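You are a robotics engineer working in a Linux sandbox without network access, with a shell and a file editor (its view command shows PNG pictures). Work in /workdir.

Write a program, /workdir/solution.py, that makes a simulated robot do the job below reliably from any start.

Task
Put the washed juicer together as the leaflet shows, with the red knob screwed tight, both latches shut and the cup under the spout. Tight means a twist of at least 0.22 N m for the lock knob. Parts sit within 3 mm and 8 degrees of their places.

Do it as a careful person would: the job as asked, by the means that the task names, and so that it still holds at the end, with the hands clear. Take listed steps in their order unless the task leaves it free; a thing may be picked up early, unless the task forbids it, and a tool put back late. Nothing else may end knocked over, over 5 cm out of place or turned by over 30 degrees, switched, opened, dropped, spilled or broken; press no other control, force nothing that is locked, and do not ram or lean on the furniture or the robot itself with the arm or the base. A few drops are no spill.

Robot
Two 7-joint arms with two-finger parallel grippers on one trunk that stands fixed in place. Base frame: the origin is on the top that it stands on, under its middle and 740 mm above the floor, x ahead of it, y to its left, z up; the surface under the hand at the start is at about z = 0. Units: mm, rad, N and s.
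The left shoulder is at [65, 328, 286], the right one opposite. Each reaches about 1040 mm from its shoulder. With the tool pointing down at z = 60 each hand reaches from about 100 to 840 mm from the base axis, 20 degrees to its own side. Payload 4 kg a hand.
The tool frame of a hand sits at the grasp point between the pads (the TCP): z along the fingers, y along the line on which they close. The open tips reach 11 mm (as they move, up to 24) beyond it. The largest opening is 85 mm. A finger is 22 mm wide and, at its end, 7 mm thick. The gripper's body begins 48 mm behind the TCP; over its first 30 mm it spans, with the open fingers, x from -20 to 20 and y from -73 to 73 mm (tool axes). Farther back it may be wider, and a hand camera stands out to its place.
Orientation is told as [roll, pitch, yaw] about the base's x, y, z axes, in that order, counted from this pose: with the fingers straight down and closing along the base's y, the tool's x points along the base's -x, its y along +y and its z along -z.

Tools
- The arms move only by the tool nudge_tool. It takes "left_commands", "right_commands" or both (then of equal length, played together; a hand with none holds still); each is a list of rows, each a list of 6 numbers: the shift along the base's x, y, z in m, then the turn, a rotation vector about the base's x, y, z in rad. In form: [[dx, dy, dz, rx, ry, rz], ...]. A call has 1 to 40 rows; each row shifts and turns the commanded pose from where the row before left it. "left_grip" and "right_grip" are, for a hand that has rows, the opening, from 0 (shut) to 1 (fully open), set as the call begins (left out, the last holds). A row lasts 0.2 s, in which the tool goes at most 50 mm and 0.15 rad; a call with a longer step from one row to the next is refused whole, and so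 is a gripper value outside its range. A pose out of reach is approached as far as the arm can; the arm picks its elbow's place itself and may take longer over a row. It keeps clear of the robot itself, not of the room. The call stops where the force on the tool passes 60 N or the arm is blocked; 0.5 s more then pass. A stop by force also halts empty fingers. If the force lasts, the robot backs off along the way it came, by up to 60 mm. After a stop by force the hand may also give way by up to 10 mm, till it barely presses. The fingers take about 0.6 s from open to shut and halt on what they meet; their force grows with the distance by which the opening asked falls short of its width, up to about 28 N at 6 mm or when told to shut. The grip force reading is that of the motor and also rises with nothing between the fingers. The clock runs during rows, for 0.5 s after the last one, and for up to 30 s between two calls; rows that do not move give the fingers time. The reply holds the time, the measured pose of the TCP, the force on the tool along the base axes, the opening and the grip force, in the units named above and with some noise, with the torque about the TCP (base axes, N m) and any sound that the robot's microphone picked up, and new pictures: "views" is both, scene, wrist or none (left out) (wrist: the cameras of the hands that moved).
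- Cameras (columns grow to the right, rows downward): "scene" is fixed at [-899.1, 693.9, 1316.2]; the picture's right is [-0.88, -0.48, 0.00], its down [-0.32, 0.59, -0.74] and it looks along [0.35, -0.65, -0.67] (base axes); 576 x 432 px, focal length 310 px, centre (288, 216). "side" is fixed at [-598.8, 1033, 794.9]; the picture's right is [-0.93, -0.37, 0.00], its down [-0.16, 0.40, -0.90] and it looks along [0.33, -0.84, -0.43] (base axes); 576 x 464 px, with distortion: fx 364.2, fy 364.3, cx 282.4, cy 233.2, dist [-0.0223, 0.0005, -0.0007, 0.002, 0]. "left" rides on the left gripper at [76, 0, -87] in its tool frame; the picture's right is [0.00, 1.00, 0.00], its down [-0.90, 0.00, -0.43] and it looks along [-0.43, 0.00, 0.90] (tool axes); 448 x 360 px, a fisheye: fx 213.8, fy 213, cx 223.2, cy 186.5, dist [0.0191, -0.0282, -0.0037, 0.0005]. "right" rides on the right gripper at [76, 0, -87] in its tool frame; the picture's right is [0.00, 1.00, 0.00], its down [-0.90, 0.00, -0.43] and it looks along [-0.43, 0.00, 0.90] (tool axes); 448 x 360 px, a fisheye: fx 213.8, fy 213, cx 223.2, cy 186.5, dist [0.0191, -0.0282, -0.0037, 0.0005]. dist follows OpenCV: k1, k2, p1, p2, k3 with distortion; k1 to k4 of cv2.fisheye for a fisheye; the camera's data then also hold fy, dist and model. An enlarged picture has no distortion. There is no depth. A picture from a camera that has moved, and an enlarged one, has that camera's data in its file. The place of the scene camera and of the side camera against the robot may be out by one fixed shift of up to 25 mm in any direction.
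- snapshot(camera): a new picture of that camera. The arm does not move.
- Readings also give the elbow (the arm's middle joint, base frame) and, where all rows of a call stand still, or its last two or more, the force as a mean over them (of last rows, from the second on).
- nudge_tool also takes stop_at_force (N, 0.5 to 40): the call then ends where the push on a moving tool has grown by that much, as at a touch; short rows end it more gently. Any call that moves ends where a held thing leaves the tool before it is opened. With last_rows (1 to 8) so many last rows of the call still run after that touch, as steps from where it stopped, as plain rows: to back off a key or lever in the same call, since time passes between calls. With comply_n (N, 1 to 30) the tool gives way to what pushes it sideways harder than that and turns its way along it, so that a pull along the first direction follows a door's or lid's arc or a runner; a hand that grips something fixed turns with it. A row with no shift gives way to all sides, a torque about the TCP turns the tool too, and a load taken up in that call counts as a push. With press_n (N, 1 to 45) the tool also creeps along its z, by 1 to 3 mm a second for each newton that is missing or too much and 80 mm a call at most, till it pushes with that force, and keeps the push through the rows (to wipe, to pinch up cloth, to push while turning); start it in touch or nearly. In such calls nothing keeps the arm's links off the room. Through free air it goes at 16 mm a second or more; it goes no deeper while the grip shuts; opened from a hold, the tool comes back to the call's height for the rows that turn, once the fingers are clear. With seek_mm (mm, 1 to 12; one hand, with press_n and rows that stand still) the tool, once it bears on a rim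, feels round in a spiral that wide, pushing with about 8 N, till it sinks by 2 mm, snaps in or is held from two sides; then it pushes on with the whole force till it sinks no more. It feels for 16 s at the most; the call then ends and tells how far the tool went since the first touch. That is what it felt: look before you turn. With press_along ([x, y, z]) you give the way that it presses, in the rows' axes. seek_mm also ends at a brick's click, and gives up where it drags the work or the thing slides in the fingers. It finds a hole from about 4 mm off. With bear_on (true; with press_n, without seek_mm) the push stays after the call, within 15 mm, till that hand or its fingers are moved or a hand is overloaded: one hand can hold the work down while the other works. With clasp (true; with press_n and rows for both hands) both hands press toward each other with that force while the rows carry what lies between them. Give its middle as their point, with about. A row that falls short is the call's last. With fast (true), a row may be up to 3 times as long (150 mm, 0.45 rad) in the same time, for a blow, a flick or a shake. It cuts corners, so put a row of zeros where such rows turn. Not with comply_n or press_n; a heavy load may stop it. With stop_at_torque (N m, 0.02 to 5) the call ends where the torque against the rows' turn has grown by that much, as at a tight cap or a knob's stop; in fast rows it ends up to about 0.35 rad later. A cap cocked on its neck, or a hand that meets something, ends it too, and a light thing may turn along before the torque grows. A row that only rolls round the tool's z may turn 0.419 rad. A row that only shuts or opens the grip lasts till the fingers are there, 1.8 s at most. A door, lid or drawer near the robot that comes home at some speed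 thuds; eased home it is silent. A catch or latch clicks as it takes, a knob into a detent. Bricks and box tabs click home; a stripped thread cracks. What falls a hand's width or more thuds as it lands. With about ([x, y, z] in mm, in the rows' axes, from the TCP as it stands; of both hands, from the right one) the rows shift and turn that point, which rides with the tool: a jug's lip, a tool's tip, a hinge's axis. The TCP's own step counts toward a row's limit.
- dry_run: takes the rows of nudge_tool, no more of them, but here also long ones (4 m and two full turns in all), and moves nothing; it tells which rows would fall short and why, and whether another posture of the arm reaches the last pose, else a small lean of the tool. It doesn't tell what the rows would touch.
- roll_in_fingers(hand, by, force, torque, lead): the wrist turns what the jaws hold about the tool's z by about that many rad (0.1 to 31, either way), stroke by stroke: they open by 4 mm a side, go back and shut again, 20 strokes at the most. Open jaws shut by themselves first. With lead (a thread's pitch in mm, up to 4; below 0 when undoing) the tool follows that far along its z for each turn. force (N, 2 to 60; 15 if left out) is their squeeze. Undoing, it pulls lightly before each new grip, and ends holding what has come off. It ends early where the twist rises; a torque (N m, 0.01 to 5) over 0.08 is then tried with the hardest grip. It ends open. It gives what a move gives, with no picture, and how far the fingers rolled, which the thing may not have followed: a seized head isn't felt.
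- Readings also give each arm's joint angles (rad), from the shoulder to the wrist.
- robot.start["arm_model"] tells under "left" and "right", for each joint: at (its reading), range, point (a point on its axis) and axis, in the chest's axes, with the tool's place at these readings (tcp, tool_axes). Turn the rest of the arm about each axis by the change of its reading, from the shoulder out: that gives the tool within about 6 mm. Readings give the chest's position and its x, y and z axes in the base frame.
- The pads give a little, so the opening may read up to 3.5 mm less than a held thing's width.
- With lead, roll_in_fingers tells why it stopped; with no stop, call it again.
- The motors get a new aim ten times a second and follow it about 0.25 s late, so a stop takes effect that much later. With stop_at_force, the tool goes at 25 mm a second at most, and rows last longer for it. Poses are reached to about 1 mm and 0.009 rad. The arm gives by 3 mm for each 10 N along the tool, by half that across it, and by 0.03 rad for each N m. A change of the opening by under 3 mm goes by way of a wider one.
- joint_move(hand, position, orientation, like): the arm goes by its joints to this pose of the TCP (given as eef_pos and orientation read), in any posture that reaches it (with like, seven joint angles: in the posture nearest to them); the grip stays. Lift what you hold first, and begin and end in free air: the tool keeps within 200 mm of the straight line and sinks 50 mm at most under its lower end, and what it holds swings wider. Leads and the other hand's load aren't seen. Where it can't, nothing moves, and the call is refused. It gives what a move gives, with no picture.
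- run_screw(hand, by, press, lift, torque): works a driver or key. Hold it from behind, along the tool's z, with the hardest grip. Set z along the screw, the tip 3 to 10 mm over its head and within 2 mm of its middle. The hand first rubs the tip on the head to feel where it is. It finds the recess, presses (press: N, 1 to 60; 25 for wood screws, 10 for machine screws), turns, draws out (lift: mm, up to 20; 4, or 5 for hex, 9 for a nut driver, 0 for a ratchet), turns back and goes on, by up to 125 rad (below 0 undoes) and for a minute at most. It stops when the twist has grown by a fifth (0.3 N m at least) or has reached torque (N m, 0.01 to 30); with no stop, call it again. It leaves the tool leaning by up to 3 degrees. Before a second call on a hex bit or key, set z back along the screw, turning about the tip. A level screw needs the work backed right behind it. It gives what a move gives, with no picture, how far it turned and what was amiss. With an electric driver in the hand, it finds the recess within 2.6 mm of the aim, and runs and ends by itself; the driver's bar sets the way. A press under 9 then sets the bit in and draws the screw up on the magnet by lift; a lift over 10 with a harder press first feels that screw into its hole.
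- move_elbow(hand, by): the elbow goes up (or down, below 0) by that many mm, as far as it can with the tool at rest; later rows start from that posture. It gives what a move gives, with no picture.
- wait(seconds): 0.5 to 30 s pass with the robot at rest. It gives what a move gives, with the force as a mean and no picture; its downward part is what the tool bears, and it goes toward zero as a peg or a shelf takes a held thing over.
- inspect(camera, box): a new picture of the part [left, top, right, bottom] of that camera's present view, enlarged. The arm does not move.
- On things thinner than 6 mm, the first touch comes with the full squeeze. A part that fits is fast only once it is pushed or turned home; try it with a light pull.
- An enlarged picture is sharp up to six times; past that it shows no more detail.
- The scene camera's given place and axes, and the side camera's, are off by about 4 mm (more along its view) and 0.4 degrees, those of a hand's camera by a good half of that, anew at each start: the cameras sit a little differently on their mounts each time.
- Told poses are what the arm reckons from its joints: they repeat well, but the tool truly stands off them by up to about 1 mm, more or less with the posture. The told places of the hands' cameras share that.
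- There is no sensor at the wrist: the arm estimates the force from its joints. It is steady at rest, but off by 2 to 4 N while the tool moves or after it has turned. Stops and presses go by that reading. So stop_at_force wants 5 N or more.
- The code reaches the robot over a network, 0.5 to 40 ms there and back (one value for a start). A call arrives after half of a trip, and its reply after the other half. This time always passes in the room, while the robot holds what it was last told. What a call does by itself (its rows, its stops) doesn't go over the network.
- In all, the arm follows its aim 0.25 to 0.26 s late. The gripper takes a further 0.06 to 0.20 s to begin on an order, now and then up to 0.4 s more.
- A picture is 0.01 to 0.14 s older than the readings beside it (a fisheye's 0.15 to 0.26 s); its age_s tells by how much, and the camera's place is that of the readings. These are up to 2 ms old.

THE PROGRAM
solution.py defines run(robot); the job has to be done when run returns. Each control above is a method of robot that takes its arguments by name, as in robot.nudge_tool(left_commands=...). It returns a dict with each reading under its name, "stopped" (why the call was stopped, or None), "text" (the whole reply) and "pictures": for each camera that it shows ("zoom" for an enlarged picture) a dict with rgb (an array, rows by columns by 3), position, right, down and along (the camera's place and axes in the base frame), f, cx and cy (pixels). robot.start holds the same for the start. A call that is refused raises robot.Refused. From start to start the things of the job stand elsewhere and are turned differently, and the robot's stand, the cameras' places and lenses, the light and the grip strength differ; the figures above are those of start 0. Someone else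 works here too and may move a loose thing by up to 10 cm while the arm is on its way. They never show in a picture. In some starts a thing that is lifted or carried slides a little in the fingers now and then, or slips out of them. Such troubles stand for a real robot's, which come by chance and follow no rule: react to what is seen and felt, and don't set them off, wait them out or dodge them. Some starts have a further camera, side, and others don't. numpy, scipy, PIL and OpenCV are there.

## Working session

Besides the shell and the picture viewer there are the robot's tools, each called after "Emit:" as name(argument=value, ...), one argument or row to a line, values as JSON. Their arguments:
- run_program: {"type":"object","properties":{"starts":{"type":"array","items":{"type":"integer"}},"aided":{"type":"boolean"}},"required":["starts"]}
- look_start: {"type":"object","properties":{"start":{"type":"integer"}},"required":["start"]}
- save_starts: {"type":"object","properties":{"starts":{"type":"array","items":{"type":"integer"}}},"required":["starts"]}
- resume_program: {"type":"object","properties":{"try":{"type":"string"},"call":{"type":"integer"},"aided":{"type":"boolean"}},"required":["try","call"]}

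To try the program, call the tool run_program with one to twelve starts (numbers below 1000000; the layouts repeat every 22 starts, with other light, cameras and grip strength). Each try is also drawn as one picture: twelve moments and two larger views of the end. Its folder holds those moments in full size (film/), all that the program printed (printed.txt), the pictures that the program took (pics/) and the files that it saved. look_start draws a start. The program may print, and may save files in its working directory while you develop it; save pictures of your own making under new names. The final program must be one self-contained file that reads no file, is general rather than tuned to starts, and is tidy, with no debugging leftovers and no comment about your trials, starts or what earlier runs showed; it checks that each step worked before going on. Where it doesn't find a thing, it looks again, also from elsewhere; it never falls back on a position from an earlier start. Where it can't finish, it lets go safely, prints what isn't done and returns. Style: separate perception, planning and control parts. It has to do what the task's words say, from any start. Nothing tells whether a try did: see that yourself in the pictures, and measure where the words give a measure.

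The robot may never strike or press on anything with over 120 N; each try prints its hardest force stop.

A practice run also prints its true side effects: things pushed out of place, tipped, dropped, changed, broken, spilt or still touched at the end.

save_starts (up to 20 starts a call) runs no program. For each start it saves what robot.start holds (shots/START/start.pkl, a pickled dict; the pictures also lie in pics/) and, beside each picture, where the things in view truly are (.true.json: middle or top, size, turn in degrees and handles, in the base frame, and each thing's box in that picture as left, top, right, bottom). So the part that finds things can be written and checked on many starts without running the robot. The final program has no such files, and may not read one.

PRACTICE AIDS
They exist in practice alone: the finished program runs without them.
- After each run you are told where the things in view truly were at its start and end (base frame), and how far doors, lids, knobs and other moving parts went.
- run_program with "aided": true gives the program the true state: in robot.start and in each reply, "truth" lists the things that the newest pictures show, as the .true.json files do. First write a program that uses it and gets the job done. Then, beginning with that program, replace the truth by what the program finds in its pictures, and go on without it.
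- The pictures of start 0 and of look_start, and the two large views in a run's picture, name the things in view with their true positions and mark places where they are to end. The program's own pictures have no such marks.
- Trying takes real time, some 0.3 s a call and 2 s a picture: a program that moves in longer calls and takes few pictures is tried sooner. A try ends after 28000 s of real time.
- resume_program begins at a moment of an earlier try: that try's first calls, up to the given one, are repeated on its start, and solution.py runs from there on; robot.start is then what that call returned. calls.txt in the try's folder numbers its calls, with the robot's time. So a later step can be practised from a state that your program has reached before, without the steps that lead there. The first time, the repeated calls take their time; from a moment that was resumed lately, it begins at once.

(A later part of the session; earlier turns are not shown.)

```bash
cd /workdir; sed -n 341,700p src/f_planning.py
```

```text
PICK_LIFT = 95.0
CHANGE_OF_HANDS = 0.7
Pick = collections.namedtuple("Pick", "hand grasp opening lift")
Place = collections.namedtuple("Place", "target lead opening")
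Meeting = collections.namedtuple("Meeting", "pose grasp opening release")
Move = collections.namedtuple("Move", "pick place home meeting", defaults=[None])


def tightness(clearance):
    return max(4 * math.exp(-clearance / 2.5) - 0.17, 0) if clearance > 0.7 else math.inf


def best_opening(scene, tools, grasp, spares, around):
    """The cost and the opening with which the fingers best pass along `tools`."""
    best = (math.inf, FULL_OPENING)
    for spare in sorted({min(spare, grasp.spare) for spare in spares}, reverse=True):
        free = scene.clearance(tools[:1], grasp.width + spare, around, 11)[0] - 1
        if free > 0.7:
            free = min(free, scene.clearance(tools[1:], grasp.width + spare, around, 11).min() - 1)
        best = min(best, (tightness(min(free, spare / 2)), grasp.width + spare))
        if free > spare / 2 - 3 or free < 2 - spare / 2:
            break
    return best


def backed(tool, distances):
    return np.array([tool @ shift(z=-distance) for distance in distances])


def way_out(tool, far):
    """The poses in which the open hand leaves a part: back along the fingers, a little or `far`, then straight up."""
    back = backed(tool, (0, 10, 25, 45) if far else (0, 6))
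    return np.array([*back, *(shift(z=z) @ back[-1] for z in (8, 20, 40, 65))])


def letting_go(scene, grasp, target, lead, around):
    """The cost of bringing the hand in along `lead` and out again, and the opening to let go with."""
    tool = target @ grasp.tool
    if hand_corners([tool], grasp.width)[0, :, 2].min() < 0.7:
        return math.inf, FULL_OPENING
    cost, opening = best_opening(scene, way_out(tool, not grasp.fits), grasp, (16, 9, 5), around)
    if np.isfinite(cost) and len(lead) > 1:
        way_in = glide([shift(*offset) @ tool for offset in lead] + [tool], 18)
        cost += tightness(scene.clearance(way_in, grasp.width, around, 11).min() - 1)
    return cost, opening


def fallen_grasps(part, pose):
    """Pinches from above on a part that does not stand upright."""
    grasps = []
    for centre, closing, width, bite in part.waists:
        closing = pose[:3, :3] @ closing
        if abs(closing[2]) < 0.3:
            grasps += pinches(apply(pose, centre), closing, width, bite, 2.0, cost=10 * closing[2] ** 2, along=closing * closing[2] - UP)
    own = apply(pose, part.shape.skin())
    return makeshift(grasp._replace(tool=inverse(pose) @ grasp.tool) for grasp in grasps
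                     if hand_clearance([grasp.tool], grasp.width + 5, own, 1.0)[0] > 0.5
                     and hand_corners([grasp.tool], grasp.width)[..., 2].min() > 0.7)


def likeness(grasp, other):
    distance, angle = gap(grasp.tool, other.tool)
    return 1.3 * math.exp(-(distance / 20) ** 2 - (angle / 0.6) ** 2)


class Handling:
    """Chooses how a part is taken from where it stands and brought to a target; it shuns grasps that `failed`."""

    def __init__(self, scene, part, pose, failed=()):
        self.scene, self.part, self.pose = scene, part, pose
        self.grasps = part.grasps if is_upright(pose) else fallen_grasps(part, pose)
        self.in_part = np.array([grasp.tool for grasp in self.grasps])
        self.around = scene.cloud(pose[:3, 3], 330, without=part.name)
        self.tree = cKDTree(scene.cloud(pose[:3, 3], 280, without=part.name, spacing=8.0))
        self._picks = {}
        tools = pose @ self.in_part
        self.lifts = np.stack([np.broadcast_to(UP, tools[:, :3, 2].shape), -tools[:, :3, 2]], 1) * PICK_LIFT
        self.pick_cost, self.pick_roll = {}, {}
        own = np.array([grasp.cost + sum(likeness(grasp, other) for other in failed) for grasp in self.grasps])
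        for hand in HANDS:
            low, angles = scene.reach(hand, tools)
            above = np.repeat(tools[:, None], 2, 1)
            above[..., :3, 3] += self.lifts
            high = scene.reach(hand, above)[0].reshape(-1, 2)
            self.pick_cost[hand] = (low[:, None] + high) / 2 + own[:, None] + (0, 0.05)
            self.pick_cost[hand] += CHANGE_OF_HANDS * (hand != scene.busy)
            self.pick_roll[hand] = angles[:, 6]

    def pick(self, index, way):
        """The cost and the opening for one grasp, lifted straight up (way 0) or along the fingers."""
        if (index, way) not in self._picks:
            offsets = np.array([shift(*share * self.lifts[index, way]) for share in (0, 0.1, 0.22, 0.4, 0.65, 1)])
            tools = offsets @ self.pose @ self.in_part[index]
            cost, opening = best_opening(self.scene, tools, self.grasps[index], (24, 16, 9, 5), self.around)
            if np.isfinite(cost):
                cost += self.scraping(offsets @ self.pose, self.tree)
            self._picks[index, way] = (cost, opening)
        return self._picks[index, way]

    def picks(self, most):
        """Up to `most` pairs of cost and Pick, cheapest first, of which no two are alike."""
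        found = []
        for cost, hand, (index, way) in sorted((self.pick_cost[hand][at], hand, at) for hand in HANDS
                                               for at in zip(*np.nonzero(np.isfinite(self.pick_cost[hand])))):
            grasp = self.grasps[index]
            if len(found) < most and all(hand != pick.hand or likeness(grasp, pick.grasp) < 1 or other > cost + 1.5
                                         for other, pick in found):
                extra, opening = self.pick(index, way)
                if np.isfinite(extra):
                    found.append((cost + extra, Pick(hand, grasp, opening, self.lifts[index, way])))
        return sorted(found, key=lambda entry: entry[0])

    def scraping(self, poses, tree):
        """The cost of the part's own way, which starts at rest."""
        points = np.array([apply(pose, self.part.shape.skin(8.0)) for pose in glide(poses)])
        free = tree.query(points, distance_upper_bound=FAR_ENOUGH)[0].min(1)
        return 0.0 if free.min() > min(free[0] - 1, 8) else tightness(free.min() - 4)

    def best(self, targets, leads, fitting=False):
        """The cheapest (cost, Pick, Place), or None.

        `leads` are (cost, shifts): the part passes those shifts from its target, in order, on its way in.
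        """
        targets = np.asarray(targets)
        tools = targets[None] @ self.in_part[:, None]
        around = self.scene.cloud(targets[0, :3, 3], 380, without=self.part.name)
        entries = []
        for hand, (number, (lead_cost, lead)) in itertools.product(HANDS, enumerate(leads)):
            low, angles = self.scene.reach(hand, tools)
            high = self.scene.reach(hand, shift(*lead[0]) @ tools)[0]
            roll = np.abs(angles[:, 6].reshape(tools.shape[:2]) - self.pick_roll[hand][:, None])
            cost = (((low + high) / 2).reshape(tools.shape[:2]) + 0.04 * roll + lead_cost)[..., None] + self.pick_cost[hand][:, None]
            cost[[fitting and not grasp.fits for grasp in self.grasps]] = np.inf
            entries += [(cost[at], hand, number, *at) for at in zip(*np.nonzero(np.isfinite(cost)))]
        best, places = None, {}
        for cost, hand, number, index, which, way in sorted(entries):
            if best is not None and cost >= best[0]:
                break
            lead, key = leads[number][1], (number, (np.round(tools[index, which], 1) + 0.0).tobytes())
            if key not in places:
                places[key] = letting_go(self.scene, self.grasps[index], targets[which], lead, around)
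            cost += places[key][0]
            if np.isfinite(cost) and (best is None or cost < best[0]):
                pick_cost, opening = self.pick(index, way)
                if np.isfinite(pick_cost) and (best is None or cost + pick_cost < best[0]):
                    best = (cost + pick_cost, Pick(hand, self.grasps[index], opening, self.lifts[index, way]),
                            Place(targets[which], lead, places[key][1]))
        return best

    def relay(self, finish):
        """A move to a free spot on the table from which `finish(handling)` finds a good way home, or None."""
        best = None
        for spot in free_spots(self.scene, self.part, self.pose[:3, 3])[:5]:
            stands = [upright(*spot, 0, a) @ shift(*-self.part.middle[:2]) for a in ALL_ROUND[::2]]
            for _ in range(3):
                first = self.best(stands, [(0.0, [UP * 70])])
                if first is None:
                    break
                second = finish(Handling(self.scene, self.part, first[2].target))
                if second is not None and (best is None or first[0] + second[0] < best[0]):
                    best = (first[0] + second[0], *first[1:])
                if not self.part.period or (second is not None and second[0] < 2.5):
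                    break
                stands = [stand for stand in stands if gap(stand, first[2].target)[1] > 0.6]
            if best is not None and best[0] < 5:
                break
        return best


def free_spots(scene, part, origin, hand=None):
    """Spots on the table where a part that comes from `origin`, in that hand, could stand; the best first."""
    motor = scene.pose(MOTOR)[:2, 3]
    grid = np.stack(np.meshgrid(np.arange(120, scene.wall - 120, 15), np.arange(-900, 900, 15)), -1).reshape(-1, 2)
    cloud = scene.cloud(motor, 2000, without=part.name, spacing=8.0)
    size = np.linalg.norm(part.shape.skin(8.0)[:, :2] - part.middle[:2], axis=1).max()
    room = cKDTree(cloud[:, :2]).query(grid)[0] - size
    cost = 4 * np.exp(-room / 22) + np.linalg.norm(grid - (motor + origin[:2]) / 2, axis=1) / 400
    nearest = min(HANDS, key=lambda name: np.linalg.norm(motor - scene.arms[name].shoulder[:2]))
    for name, arm in scene.arms.items():
        distance = np.linalg.norm(grid - arm.shoulder[:2], axis=1)
        awkward = np.maximum(np.maximum(330 - distance, distance - 580), 0) / 40
        cost += awkward if name in (nearest, hand) else 0.15 * np.minimum(awkward, 6)
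    spots = []
    for k in np.argsort(cost):
        if room[k] > 15 and scene.is_table(grid[k], 0.7 * size) and all(np.linalg.norm(grid[k] - spot) > 110 for spot in spots):
            spots.append(grid[k])
            if len(spots) == 6:
                break
    return spots


RELAY_COST = 2.5


def plan_step(scene, part, failed=()):
    """The next Move of a part on its way home, or None."""
    if not is_upright(scene.pose(part)):
        return plan_righting(scene, part, failed)
    motor = scene.pose(MOTOR)
    seats = scene.seats(part)
    leads = [(0.0, [UP * part.hover])]
    if part is DRAWER:
        leads = [((70 - run) / 40, [(0, -run, part.hover), (0, -run, 2.5)]) for run in (70, 45, 25, 8)]
    if part is TIP:
        leads = [(0.0, [(31, 0, part.hover), (31, 0, 0)])]
    leads = [(cost, np.array(shifts, float) @ motor[:3, :3].T) for cost, shifts in leads]
    if part is DRAWER:
        others = Scene(scene.arms)
        others.things = {name: thing for name, thing in scene.things.items() if name not in (MOTOR.name, part.name)}
        tree = cKDTree(others.cloud(motor[:3, 3], 450, spacing=8.0))
        leads = [(cost, lead) for cost, lead in leads[:-1]
                 if tree.query([apply(pose, part.shape.skin(8.0)) for pose in glide([shift(*s) @ seats[0] for s in lead] + seats)]
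                               )[0].min() > 9] + leads[-1:]

    def finish(handling):
        return handling.best(seats, leads, fitting=True)

    handling = Handling(scene, part, scene.pose(part), failed)
    direct = finish(handling)
    if direct is None or direct[0] > RELAY_COST + 2:
        relay = handling.relay(finish)
        if relay is not None and (direct is None or relay[0] + RELAY_COST < direct[0]):
            return Move(*relay[1:], False)
    return None if direct is None else Move(*direct[1:], True)


def plan_set_down(scene, hand, origin, part, grasp):
    """Where a hand that comes from `origin` can put the part down, upright if the grasp allows; a Place or None."""
    attitude = frame(rotation=np.eye(3) if grasp.tool[2, 2] < -0.5 else TOOL_DOWN @ grasp.tool[:3, :3].T)
    lowest = apply(attitude, part.shape.triangles)[..., 2].min()
    attitude[:3, 3] = -np.r_[apply(attitude, part.middle)[:2], lowest]
    for spot in free_spots(scene, part, origin, hand):
        stands = np.array([upright(*spot, 0, a) @ attitude for a in ALL_ROUND])
        cost = scene.reach(hand, stands @ grasp.tool)[0] + scene.reach(hand, shift(z=70) @ stands @ grasp.tool)[0]
        around = scene.cloud(spot, 330, without=part.name)
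        for k in np.argsort(cost)[:min(8, np.isfinite(cost).sum())]:
            tight, opening = letting_go(scene, grasp, stands[k], [UP * 70], around)
            if np.isfinite(tight):
                return Place(stands[k], [UP * 70], opening)
    return None


MEETING_SPOTS = ((400, 0, 400), (480, 0, 430))
ATTITUDES = Rotation.random(500, random_state=1).as_matrix()
HAND_OVER_RUN = 90.0


def interlocks(part, given):
    """The grasps with which a second hand can take the part from a hand that holds it by `given`, with their costs."""
    run, release = (0, 10, 25, 50), given.width + min(given.spare, 12)
    giver = apply(given.tool, hand_shape(round(given.width)).skin())
    giver, found = giver[np.linalg.norm(giver - part.middle, axis=1) < 230], []
    for grasp in sorted(part.grasps, key=lambda grasp: grasp.cost + 3 * (not grasp.fits)):
        free = hand_clearance([grasp.tool], grasp.width, giver, 15)[0]
        if free > 2.5 and len(found) < 12:
            opening = grasp.width + min(grasp.spare, 16)
            taker = apply(grasp.tool, hand_shape(round(grasp.width)).skin())
            free = min(free, hand_clearance(backed(grasp.tool, run), opening, giver, 15).min(),
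                       hand_clearance(backed(given.tool, run), release, taker, 15).min())
            if free > 2.5:
                found.append((grasp.cost + tightness(free / 2), Meeting(None, grasp, opening, release)))
    return sorted(found, key=lambda entry: entry[0])


def meeting_pose(scene, giver, given, taken):
    """The cost and the pose of a part in the air at which both hands reach it, or None."""
    taker = other_hand(giver)
    poses = np.array([frame(spot, attitude) for spot in MEETING_SPOTS for attitude in ATTITUDES]) @ shift(*-given.tool[:3, 3])
    poses = poses[np.maximum((poses @ given.tool)[:, 2, 2], (poses @ taken.tool)[:, 2, 2]) < 0.3]
    if not len(poses):
        return None
    cost, postures = scene.reach(giver, poses @ given.tool)
    cost = cost + scene.reach(taker, poses @ taken.tool)[0]
    best = None
    for k in np.argsort(cost)[:min(12, np.isfinite(cost).sum())]:
        tool, elbow = scene.arms[giver].forward(postures[k:k + 1])
        obstacles = np.concatenate([MAST_BALLS, scene.arms[giver].balls(tool[0], elbow[0])])
        run = backed(poses[k] @ taken.tool, (0, HAND_OVER_RUN))
        total = (cost[k] + scene.arms[taker].options(run, obstacles)[0].sum(0).min()
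                 + scene.reach(giver, backed(tool[0], [HAND_OVER_RUN]))[0][0])
        if np.isfinite(total) and (best is None or total < best[0]):
            best = (total / 3, poses[k])
    return best


def plan_righting(scene, part, failed):
    """A Move that stands a fallen part up: one hand lifts it as it lies, the other takes it over by its top."""
    pose, best = scene.pose(part), (math.inf, None)
    if not fallen_grasps(part, pose):
        return None
    for cost, pick in Handling(scene, part, pose, failed).picks(10):
        for more, meeting in interlocks(part, pick.grasp)[:4] if cost < best[0] - 1 else []:
            found = meeting_pose(scene, pick.hand, pick.grasp, meeting.grasp)
            if found is not None and cost + more + found[0] < best[0]:
                place = plan_set_down(scene, other_hand(pick.hand), found[1][:3, 3], part, meeting.grasp)
                if place is not None:
                    best = (cost + more + found[0], Move(pick, place, False, meeting._replace(pose=found[1])))
    return best[1]


def plan_latch(scene, side):
    """The hand and the poses of its shut fingers, in the motor unit's frame, that push a latch home; or None."""
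    motor, options = scene.pose(MOTOR), []
    outward, lengthwise = side * motor[:3, 0], motor[:3, 1]
    heads = np.array([apply(motor @ latch_pose(side, angle), LATCH_HEAD) for angle in np.linspace(LATCH_OPEN, -0.02, 8)])
    heads = np.vstack([heads[0] + 9 * outward, heads])
    around = scene.cloud(heads[0], 330, without=f"latch {side}")
    for flip, lean, sway in itertools.product((1, -1), np.radians([0, 12, -12, 25]), np.radians([0, 15, -15, 30, -30])):
        axes = rot(sway * outward) @ rot(lean * side * lengthwise) @ tool_frame((0, 0, 0), -UP, flip * lengthwise)[:3, :3]
        offset = axes @ (math.copysign(PAD_HALF_WIDTH, axes[:, 0] @ outward), 0, 13 - finger_reach(0))
        tools = np.array([frame(head + offset, axes) for head in heads])
        way = np.concatenate([[shift(z=60) @ tools[0]], tools[::3], [shift(z=60) @ tools[-1]]])
        fixed = tightness(scene.clearance(way, 0, around).min() - 2) + (lean / 0.4) ** 2 + (sway / 0.4) ** 2
        options += [(fixed + scene.reach(hand, way)[0].mean() + CHANGE_OF_HANDS * (hand != scene.busy), hand, tools)
                    for hand in HANDS]
    cost, hand, tools = min(options, key=lambda option: option[0])
    return (hand, inverse(motor) @ tools) if np.isfinite(cost) else None


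# ======================================================================================
# Planning, part 3: where to look from
# ======================================================================================


def station(x, y, yaw=math.pi / 2):
    """A tool pose high over the table whose camera looks down on the spot; it leans to see far to the side."""
    lean = np.clip(abs(y) - 760, 0, 160) / 600 * math.copysign(1, y)
    return frame((x, y, 400), rot((lean, 0, 0)) @ rot(UP * yaw) @ TOOL_DOWN)


def survey_rounds(near=None):
    """Lists of stations, each to be used if those before left something unfound."""
    rounds = [[station(310, y) for y in (700, 460, 220, -20, -260, -500, -740, -900)],
              [station(250, y, 1.1) for y in (-880, -620, -380, -140, 140, 340, 580, 860)],
              [station(430, y, 2.0) for y in (700, 440, 180, -80, -340, -600)]]
    if near is not None:
        x, y = np.clip(near[0], 290, 380), np.clip(near[1], -780, 700)
        rounds.insert(0, [station(x, y + aside) for aside in (160, -90)])
    return rounds
```

```bash
cd /workdir; cat src/g_control.py src/h_arms.py
```

```text
from f_planning import *

# ======================================================================================
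# Control, part 1: one hand
# ======================================================================================

ROWS_PER_CALL = 40
STILL = [0.0] * 6
LEAST_HOLD = 3.0
Load = collections.namedtuple("Load", "part pose grasp")


class Mishap(Exception):
    """Something did not go as planned; another try may work."""


class Lost(Exception):
    """The job cannot be finished."""


def rows_along(poses, step, spin):
    """Rows through the poses, of up to `step` mm and `spin` rad each, that start and end gently."""
    marks = np.cumsum([0] + [max(distance / step, angle / spin, 1e-9) for distance, angle in map(gap, poses, poses[1:])])
    shares = np.ones(1) if marks[-1] <= 1 else np.r_[0.5, np.ones(math.ceil(marks[-1]) - 1), 0.5]
    places = np.interp(np.cumsum(shares) / shares.sum() * marks[-1], marks, np.arange(len(poses)))
    index = np.minimum(places.astype(int), len(poses) - 2)
    stops = [poses[0]] + [between(poses[k], poses[k + 1], place - k) for k, place in zip(index, places)]
    return [[*map(float, (b[:3, 3] - a[:3, 3]) / 1000), *map(float, rotvec(b[:3, :3] @ a[:3, :3].T))]
            for a, b in zip(stops, stops[1:])]


class Hand:
    """One arm with its gripper and its camera."""

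    def __init__(self, robot, name):
        self.robot, self.name = robot, name
        self.load = None
        self.mount, self.calibrated = np.eye(4), False
        self.read(robot.start)
        self.lens = robot.start["pictures"][name]
        self.camera = inverse(self.tool) @ camera_pose(self.lens)

    def read(self, reply):
        own = {key[len(self.name) + 1:]: value for key, value in reply.items() if key.startswith(self.name + "_")}
        self.tool = frame(own["eef_pos"], Rotation.from_euler("xyz", own["orientation"]).as_matrix() @ TOOL_DOWN)
        self.posture, self.elbow = np.array(own["joint angles"]), np.array(own["elbow"])
        self.width, self.grip_force, self.force = own["width"], own["grip_force"], np.array(own["contact_force"])
        self.stopped, self.heard = reply.get("stopped") or "", str(reply.get("heard") or "")
        if self.load is not None and ("left the tool" in self.stopped or self.width < self.load.grasp.width / 3):
            part, self.load = self.load.part, None
            raise Mishap(f"the {part.name} slipped out of the fingers")

    def nudge(self, rows, opening=None, **options):
        if opening is not None:
            options[f"{self.name}_grip"] = float(np.clip(opening / FULL_OPENING, 0, 1))
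        self.read(self.robot.nudge_tool(**{f"{self.name}_commands": rows}, **options))

    def grip(self, opening):
        self.nudge([STILL], opening)

    def clasp(self, width, squeeze):
        """Shuts the fingers by `squeeze` past the width of a thing, and by a little more if that gives no hold."""
        self.grip(width - squeeze)
        if self.grip_force < LEAST_HOLD:
            self.grip(width - squeeze - 3.1)

    def follow(self, poses, step=42.0, spin=0.135, opening=None, **options):
        """Runs through the poses; tells whether nothing stopped the hand."""
        rows = rows_along([self.tool, *poses], step, spin)
        for k in range(0, len(rows), ROWS_PER_CALL):
            self.nudge(rows[k:k + ROWS_PER_CALL], None if k else opening, **options)
            if self.stopped:
                return False
        return True

    def go(self, pose, step=25.0, within=0.45, **options):
        """Moves straight to the pose and corrects what is left over."""
        for _ in range(3):
            distance, angle = gap(self.tool, pose)
            if distance < within and angle < within / 60:
                break
            if not self.follow([pose], step, 0.11, **options):
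                raise Mishap(f"the {self.name} hand was stopped: {self.stopped}")
        if gap(self.tool, pose)[0] > 4:
            raise Mishap(f"the {self.name} hand falls short of its aim")

    def swing(self, pose, posture):
        """Moves by the joints; tells whether the robot found a way."""
        orientation = Rotation.from_matrix(pose[:3, :3] @ TOOL_DOWN).as_euler("xyz")
        try:
            self.read(self.robot.joint_move(hand=self.name, position=pose[:3, 3].tolist(),
                                            orientation=orientation.tolist(), like=posture.tolist()))
        except self.robot.Refused:
            return False
        if self.stopped:
            raise Mishap(f"the {self.name} hand was stopped: {self.stopped}")
        return True

    def press(self, direction, force, rows=5, **options):
        self.nudge([STILL] * rows, press_n=force, press_along=unit(direction).tolist(), **options)

    def roll(self, by, torque, lead):
        """Turns what is between the fingers, stroke by stroke; tells by how much."""
        reply = self.robot.roll_in_fingers(hand=self.name, by=by, force=15, torque=torque, lead=lead)
        self.read(reply)
        return abs(reply["fingers rolled"])

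    def holding_at(self, pose):
        """The tool's pose that puts its load at `pose`."""
        return pose @ inverse(self.load.pose)

    def picture(self, middle, half):
        """An enlarged view of the square about `middle`, both given as tangents from the camera's axis."""
        along = np.linspace(-half, half, 9)
        sides = middle + np.array([[(-half, t) for t in along], [(t, -half) for t in along],
                                   [(half, t) for t in along], [(t, half) for t in along]])
        off_axis = np.arctan(np.linalg.norm(sides, axis=-1, keepdims=True))
        bent = off_axis * np.polyval([*self.lens["dist"][::-1], 1], off_axis ** 2)
        pixels = unit(sides) * bent * (self.lens["f"], self.lens["fy"]) + (self.lens["cx"], self.lens["cy"])
        size = np.array(self.lens["rgb"].shape[1::-1])
        low = np.clip((pixels[0, :, 0].max(), pixels[1, :, 1].max()), 4, size - 28)
        high = np.clip((pixels[2, :, 0].min(), pixels[3, :, 1].min()), low + 24, size - 4)
        reply = self.robot.inspect(camera=self.name, box=np.r_[low, high].round().astype(int).tolist())
        fingers = hand_shape(round(min(self.width, FULL_OPENING)), 8, 0.8).solid(self.tool)
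        return View(reply["pictures"]["zoom"], self.mount, fingers)

    def look(self, points, margin):
        """An enlarged view of the points and of all within `margin` of them."""
        local = apply(inverse(self.tool @ self.camera @ self.mount), np.reshape(points, (-1, 3)))
        local = (local[:, None] + margin * np.vstack([np.eye(3), -np.eye(3)])).reshape(-1, 3)
        tangents = np.clip(local[:, :2] / np.maximum(local[:, 2:], 20), (-1.3, -1.15), (1.3, 0.9))
        return self.picture((tangents.min(0) + tangents.max(0)) / 2, max(np.ptp(tangents, axis=0).max() / 2, 0.1))
from g_control import *

# ======================================================================================
# Control, part 2: moving both arms about
# ======================================================================================

BERTHS = (20, 12, 6)


def note(*words):
    pass


class Arms:
    """Both hands. One works at a time, while the other waits aside."""

    def __init__(self, robot):
        self.hands = {name: Hand(robot, name) for name in HANDS}
        self.scene = Scene({name: Arm(robot.start, name) for name in HANDS})
        self.scene.idle = {name: self.balls(hand) for name, hand in self.hands.items()}

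    @property
    def busy(self):
        return self.hands.get(self.scene.busy)

    def balls(self, hand):
        return self.scene.arms[hand.name].balls(hand.tool, hand.elbow)

    def use(self, name):
        """Gives the table over to one hand."""
        if self.scene.busy not in (None, name):
            self.park(self.busy)
        self.scene.busy = name
        return self.hands[name]

    def park(self, hand):
        rest = self.scene.rest_pose(hand.name)
        if gap(hand.tool, rest)[0] > 5:
            self.travel(hand, rest)
        self.scene.idle[hand.name] = self.scene.rest_balls(hand.name)

    def hold_still(self, hand):
        """Leaves a hand where it is, with its load, for the other to work round; gives that other hand."""
        shape = hand_shape(round(hand.width))
        self.scene.things["still hand"] = (shape if hand.load is None else shape + hand.load.part.shape.moved(hand.load.pose), hand.tool)
        self.scene.idle[hand.name] = self.balls(hand)
        self.scene.busy = other_hand(hand.name)
        return self.busy

    def leave_alone(self, hand):
        """Parks a hand that has been working at the other one, which then has the table to itself."""
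        staying = self.hands[other_hand(hand.name)]
        try:
            self.park(self.hold_still(staying))
        finally:
            self.scene.idle[hand.name] = self.balls(hand)
            self.scene.busy = staying.name
            del self.scene.things["still hand"]

    def travel(self, hand, goal, opening=None, onward=()):
        """Takes the hand, with what it holds, through free air to the goal, from where it is to go `onward`."""
        last_posture = self.scene.posture_before(hand.name, [goal, *onward])
        if last_posture is None:
            raise Mishap(f"the {hand.name} hand cannot reach its goal")
        load = None if hand.load is None else apply(hand.load.pose, hand.load.part.shape.skin(8.0))
        for berth in BERTHS:
            transit = Transit(self.scene, hand.name, hand.tool, goal, hand.width, load, berth)
            way = transit.way(hand.posture, last_posture)
            if way:
                break
        else:
            self.swing_over(hand, goal, last_posture)
        note("berth", berth) if berth < 20 else None
        while way:
            way = way[self.advance(hand, transit, way):]
        if opening is not None and abs(opening - hand.width) > 1.5:
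            hand.grip(opening)
        hand.go(goal, within=2.0)

    def advance(self, hand, transit, way):
        """Goes along the way as far as the joints can run straight, else a little by rows; tells by how many poses."""
        for count in range(len(way), 0, -1):
            if transit.runs_straight((hand.tool, hand.posture), way[count - 1]) and hand.swing(*way[count - 1]):
                return count
        note("by rows")
        if not hand.follow([tool for tool, _ in way[:3]], 32, 0.11):
            raise Mishap(f"the {hand.name} hand was stopped: {hand.stopped}")
        return 3

    def swing_over(self, hand, goal, posture):
        """Goes high above everything, where no lower way is found."""
        note("NO WAY; swinging")
        start, end = (shift(z=max(0, 360 - pose[2, 3])) @ pose for pose in (hand.tool, goal))
        hand.follow([start], 30)
        above = self.scene.posture_before(hand.name, [end, goal])
        if not hand.swing(end, posture if above is None else above):
            raise Mishap(f"the {hand.name} hand finds no way")
        hand.follow([goal], 30)
```

```bash
cd /workdir; cat src/i_looking.py
```

```text
from h_arms import *

# ======================================================================================
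# Control, part 3: looking, which keeps the scene up to date
# ======================================================================================

LARGE_FIRST = ((BOWL,), (DISH, BASKET, COVER, DRAWER, COLLAR, CUP), (PUSHER, KNOB, COUPLING, TIP))
FACING_THE_ROBOT = np.radians(np.arange(-114, -65, 1.5))


class Lookout:
    def __init__(self, arms):
        self.arms, self.scene = arms, arms.scene
        self.mistaken = collections.defaultdict(list)
        self.upset = set()

    def past_arms(self, hand, view):
        """The view, with both arms and the hand's load counted as hiding what lies behind them."""
        balls = [self.arms.balls(each)[:11 if each is hand else None] for each in self.arms.hands.values()]
        view.blockers = np.concatenate([view.blockers, ball_triangles(np.concatenate(balls))])
        if hand.load is not None:
            view.blockers = np.concatenate([view.blockers, hand.load.part.shape.solid(hand.tool @ hand.load.pose)])
        return view

    def look(self, hand, points, margin):
        return self.past_arms(hand, hand.look(points, margin))

    def scan(self, stations):
        """Views of the table from each of the stations that a hand can reach."""
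        views = []
        for tool in stations:
            cost, name = min((self.scene.reach(name, tool)[0][0] + 2 * (name != self.scene.busy), name) for name in HANDS)
            if np.isfinite(cost) and self.scene.room([tool], FULL_OPENING)[0] > 20:
                hand = self.arms.use(name)
                self.arms.travel(hand, tool, FULL_OPENING)
                hand.nudge([STILL])
                views += [self.past_arms(hand, hand.picture((aside, -0.44), 0.56)) for aside in (0.5, -0.48)]
        return views

    def overview(self, views):
        eyes = np.array([view.eye[:2] for view in views])
        known = np.concatenate([shape.solid(pose) for shape, pose in self.scene.things.values()])
        return Overview(views, (-130, eyes[:, 1].min() - 330), (790, eyes[:, 1].max() + 330), known)

    def survey(self, near=None):
        """Finds the motor unit and all loose parts; after a mishap, it first looks only around `near`."""
        scene, views = self.scene, []
        for stations in survey_rounds(near):
            fresh = self.scan(stations)
            views += fresh
            if fresh:
                self.revisit(fresh, scene.loose())
                self.seek(views)
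            missing = [part.name for part in [MOTOR] + scene.loose() if scene.pose(part) is None]
            if not missing:
                if scene.table is None:
                    scene.mark_out_table()
                    scene.clutter = self.overview(views).clutter(scene.footprints())
                return
        raise Lost("not found: " + ", ".join(missing))

    def seek(self, views):
        """Searches the views for whatever has no known place."""
        scene = self.scene
        if scene.pose(MOTOR) is None:
            found = search(self.overview(views), MOTOR, MOTOR.rests[0], scene.things.values(), lambda pose: 1.0)
            note("found", MOTOR, found)
            if found.pose is None:
                return
            scene.put(MOTOR, found.pose)
            for side in (1, -1):
                scene.put_latch(side, LATCH_OPEN)
        for group in LARGE_FIRST:
            missing = [part for part in group if part in scene.loose() and scene.pose(part) is None]
            overview = self.overview(views) if missing else None
            for part in missing:
                self.seek_part(overview, part)
            if BOWL in missing and scene.table is None:
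                self.seek_leaflets(self.overview(views))

    def seek_part(self, overview, part):
        """Searches for one part; once the work has begun, it may also have fallen over."""
        scene, findings = self.scene, []
        for rest in part.rests[:1 if scene.table is None else None]:
            if all(found.score < CERTAIN for found in findings):
                findings.append(search(overview, part, rest, scene.things.values(), functools.partial(self.plausible, part)))
                note("found", part, findings[-1], tilt_of(rest.pose))
        best = max(findings, key=lambda found: found.score)
        if best.pose is not None:
            scene.put(part, best.pose)
        if scene.table is not None:
            self.upset.add(part)

    def plausible(self, part, pose):
        """A part is less likely far from the motor unit, on old clutter, and where a close look did not bear it out."""
        middle = apply(pose, part.middle)
        remote = np.clip((np.linalg.norm(middle - self.scene.pose(MOTOR)[:3, 3]) - 620) / 200, 0, 1)
        cluttered = (np.linalg.norm(self.scene.clutter[:, :2] - middle[:2], axis=1) < 0.7 * part.radius).sum() > 9
        mistakes = sum(gap(pose, other)[0] < 20 for other in self.mistaken[part])
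        return (1 - 0.2 * remote) * 0.8 ** cluttered * 0.85 ** mistakes

    def seek_leaflets(self, overview):
        """Finds the leaflets that stand behind the work, to keep clear of them."""
        scene = self.scene
        for _ in range(3):
            found = search(overview, LEAFLET, LEAFLET.rests[0], scene.things.values(),
                           lambda pose: float(pose[0, 3] > scene.pose(MOTOR)[0, 3] + 140), FACING_THE_ROBOT)
            note("leaflet", found)
            if found.score < 0.64:
                return
            scene.things[f"leaflet {len(scene.things)}"] = (LEAFLET.shape, found.pose)

    def revisit(self, views, parts):
        """Measures again those of the parts that the views show, and forgets the places of those that are gone."""
        scene = self.scene
        for part in parts:
            pose = scene.pose(part)
            if pose is not None:
                found = recognise(views, part, pose, scene.solids(pose[:3, 3], [part.name]))
                note("revisit", part, found)
                if found.score > LIKELY:
                    scene.put(part, found.pose)
                elif found.score < DOUBTFUL and found.points > 1.5 * part.radius:
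                    scene.take(part)

    def calibrate(self, hand):
        """Finds how the camera truly sits on the hand, from views of one thing with the wrist turned."""
        scene = self.scene
        for part in [MOTOR] + sorted(scene.loose(), key=lambda part: -part.radius * bool(part.colours)):
            pose = scene.pose(part)
            whole = Part(part.name, scene.assembly_shape()) if part is MOTOR else part
            spot = apply(pose, (0, part.middle[1] / 2, 0))
            tools = np.array([frame((*spot[:2], max(whole.height + 90, 200)), rot(UP * a) @ TOOL_DOWN) for a in ALL_ROUND])
            cost, angles = scene.reach(hand.name, tools)
            cost[scene.clearance(tools, FULL_OPENING, scene.cloud(spot, 250, spacing=8.0)) < 15] = np.inf
            if np.isfinite(cost).sum() < 12:
                continue
            views, sign = [], math.copysign(1, hand.posture[6])
            for roll in (2.1 * sign, 0, -2.1 * sign):
                self.arms.travel(hand, tools[np.argmin(np.abs(angles[:, 6] - roll) + 1e3 * np.isinf(cost))], FULL_OPENING)
                hand.nudge([STILL])
                views += [self.look(hand, apply(pose, whole.box), 12), self.look(hand, apply(pose, UP * whole.height * 0.8), 75)]
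            others = scene.solids(spot, scene.assembly if part is MOTOR else [part.name])
            start = slid(pose, locate_resting(views[2], whole, pose, 15, others).pose)
            fitted = fit(views, whole.shape, start, (5, 5, 0.3, 0.002, 0.002, 0.05 * bool(part.period)), others,
                         (20, 14, 9, 5, 3, 2, 1.5), mount_loose=(3, 3, 3, 0.006, 0.006, 0.006))
            score = agreement(views, whole.shape, fitted, others)[0]
            note("calibrated", hand.name, part, Finding(fitted, score, 0), hand.mount[:3, 3], rotvec(hand.mount[:3, :3]) * 57.3)
            if score > LIKELY:
                scene.move(part, slid(pose, fitted))
                hand.calibrated = True
                return
            hand.mount[:] = np.eye(4)

    def look_round(self, hand, part):
        """Measures the neighbours of a part that the hand is about to take."""
        scene = self.scene
        near = [other for other in scene.loose()
                if other is not part and gap(scene.pose(other), scene.pose(part))[0] < 170 + other.radius]
        if near:
            self.revisit([self.past_arms(hand, hand.picture((0, -0.15), 0.95))], near)
        for other in near:
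            if scene.pose(other) is None:
                raise Mishap(f"the {other.name} is not where it was")

    def sight(self, hand, part, span):
        """Measures a loose part from close by; gives its pose as this camera sees it."""
        scene = self.scene
        pose = scene.pose(part)
        view, others = self.look(hand, apply(pose, part.box), span), scene.solids(pose[:3, 3], [part.name])
        starts = [pose @ twin for twin in part.twins if part in self.upset or is_upright(pose @ twin)]
        findings = [locate_resting(view, part, start, span, others) for start in starts]
        note("twins", [round(f.score, 2) for f in findings]) if len(findings) > 1 else None
        best = np.argmax([found.score + 0.03 * (k == 0) for k, found in enumerate(findings)])
        pose, found = starts[best], findings[best]
        note("sight", part, found)
        if found.score < DOUBTFUL:
            self.mistaken[part].append(pose)
            scene.take(part)
            raise Mishap(f"the {part.name} is not where it was")
        scene.put(part, slid(pose, found.pose))
        return shift(z=found.pose[2, 3] - pose[2, 3]) @ scene.pose(part)

    def sight_assembly(self, hand, points, margin):
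        """Measures the juicer as built so far, in a wide view and a close one of the points; gives these views."""
        scene = self.scene
        motor = scene.pose(MOTOR)
        motor = upright(*motor[:2, 3], 0, yaw_of(motor))
        views = [self.look(hand, apply(motor, (10, -40, 100)), 150), self.look(hand, points, margin)]
        shape, others = scene.assembly_shape(), scene.solids(motor[:3, 3], scene.assembly)
        for span, swing in ((8, 0.04), (110, 0.5)):
            found = locate(views, shape, motor, span, swing, (4, 4, 0.35, 0.002, 0.002, 0.03), others)
            note("assembly", MOTOR, found)
            if found.score > DOUBTFUL:
                scene.move(MOTOR, found.pose)
                return views
        raise Mishap("the juicer is not where it was")

    def sight_seat(self, hand, part):
        """Measures the juicer, and then the mate of the part more closely."""
        scene, mate = self.scene, part.mate
        seat = scene.seats(part)[0]
        views = self.sight_assembly(hand, seat[:3, 3] + UP * min(part.height, part.mouth), min(part.radius + 25, 90))
        others = scene.solids(seat[:3, 3], [mate.name])
        pose = fit(views, mate.shape, scene.pose(mate), (0.8, 0.8, 0.3, 0.002, 0.002, 0.03), others, (3, 2, 1.5))
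        note("mate", mate, Finding(pose, *agreement(views, mate.shape, pose, others)))
        scene.move(mate, pose)

    def sight_load(self, hand):
        """Measures how the part sits in the fingers; tells whether it could be made out."""
        part, held, grasp = hand.load
        pose = hand.tool @ held
        found = locate_held(hand.look(apply(pose, part.box), 6), part, pose, hand.tool)
        note("load", part, found, "slid", (inverse(hand.tool) @ found.pose @ grasp.tool)[:3, 3], rotvec((inverse(hand.tool) @ found.pose @ grasp.tool)[:3, :3]) * 57.3, hand.width)
        if found.score > FAINT:
            hand.load = Load(part, inverse(hand.tool) @ found.pose, grasp)
        return found.score > FAINT

    def is_home(self, hand, part):
        """Measures a part that was let go at its seat, and tells whether it sits there."""
        scene = self.scene
        views = self.sight_assembly(hand, apply(scene.pose(part), part.box), 10)
        seat = scene.nearest_seat(part, scene.pose(part))
        found = locate_seated(views, part, seat, scene.solids(seat[:3, 3], [part.name]))
        distance, angle = gap(seat @ shift(*part.middle), found.pose @ shift(*part.middle))
        note("check", part, found, (inverse(seat) @ found.pose)[:3, 3], distance, angle)
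        if found.score < FAINT:
            scene.take(part)
            raise Mishap(f"the {part.name} is not at its seat")
        home = distance < 2.7 and angle < 0.1
        scene.put(part, seat if home else found.pose)
        return home

    def is_shut(self, hand, side):
        """Whether the picture bears out that latch better shut than ajar."""
        scene = self.scene
        motor = scene.pose(MOTOR)
        view, others = self.look(hand, apply(motor, (100 * side, -68, 135)), 60), scene.solids(motor[:3, 3], [f"latch {side}"])
        angles = np.linspace(0, LATCH_OPEN, 16)
        poses = [fit([view], LATCH, motor @ latch_pose(side, a), (0.6, 0.6, 0.4, 0, 0.01, 0), others, (4, 2)) for a in angles]
        scores = [agreement([view], LATCH, pose, others)[0] for pose in poses]
        note("latch scores", np.round(scores, 2))
        scene.put_latch(side, angles[np.argmax(scores)])
        return np.argmax(scores) <= 1
```

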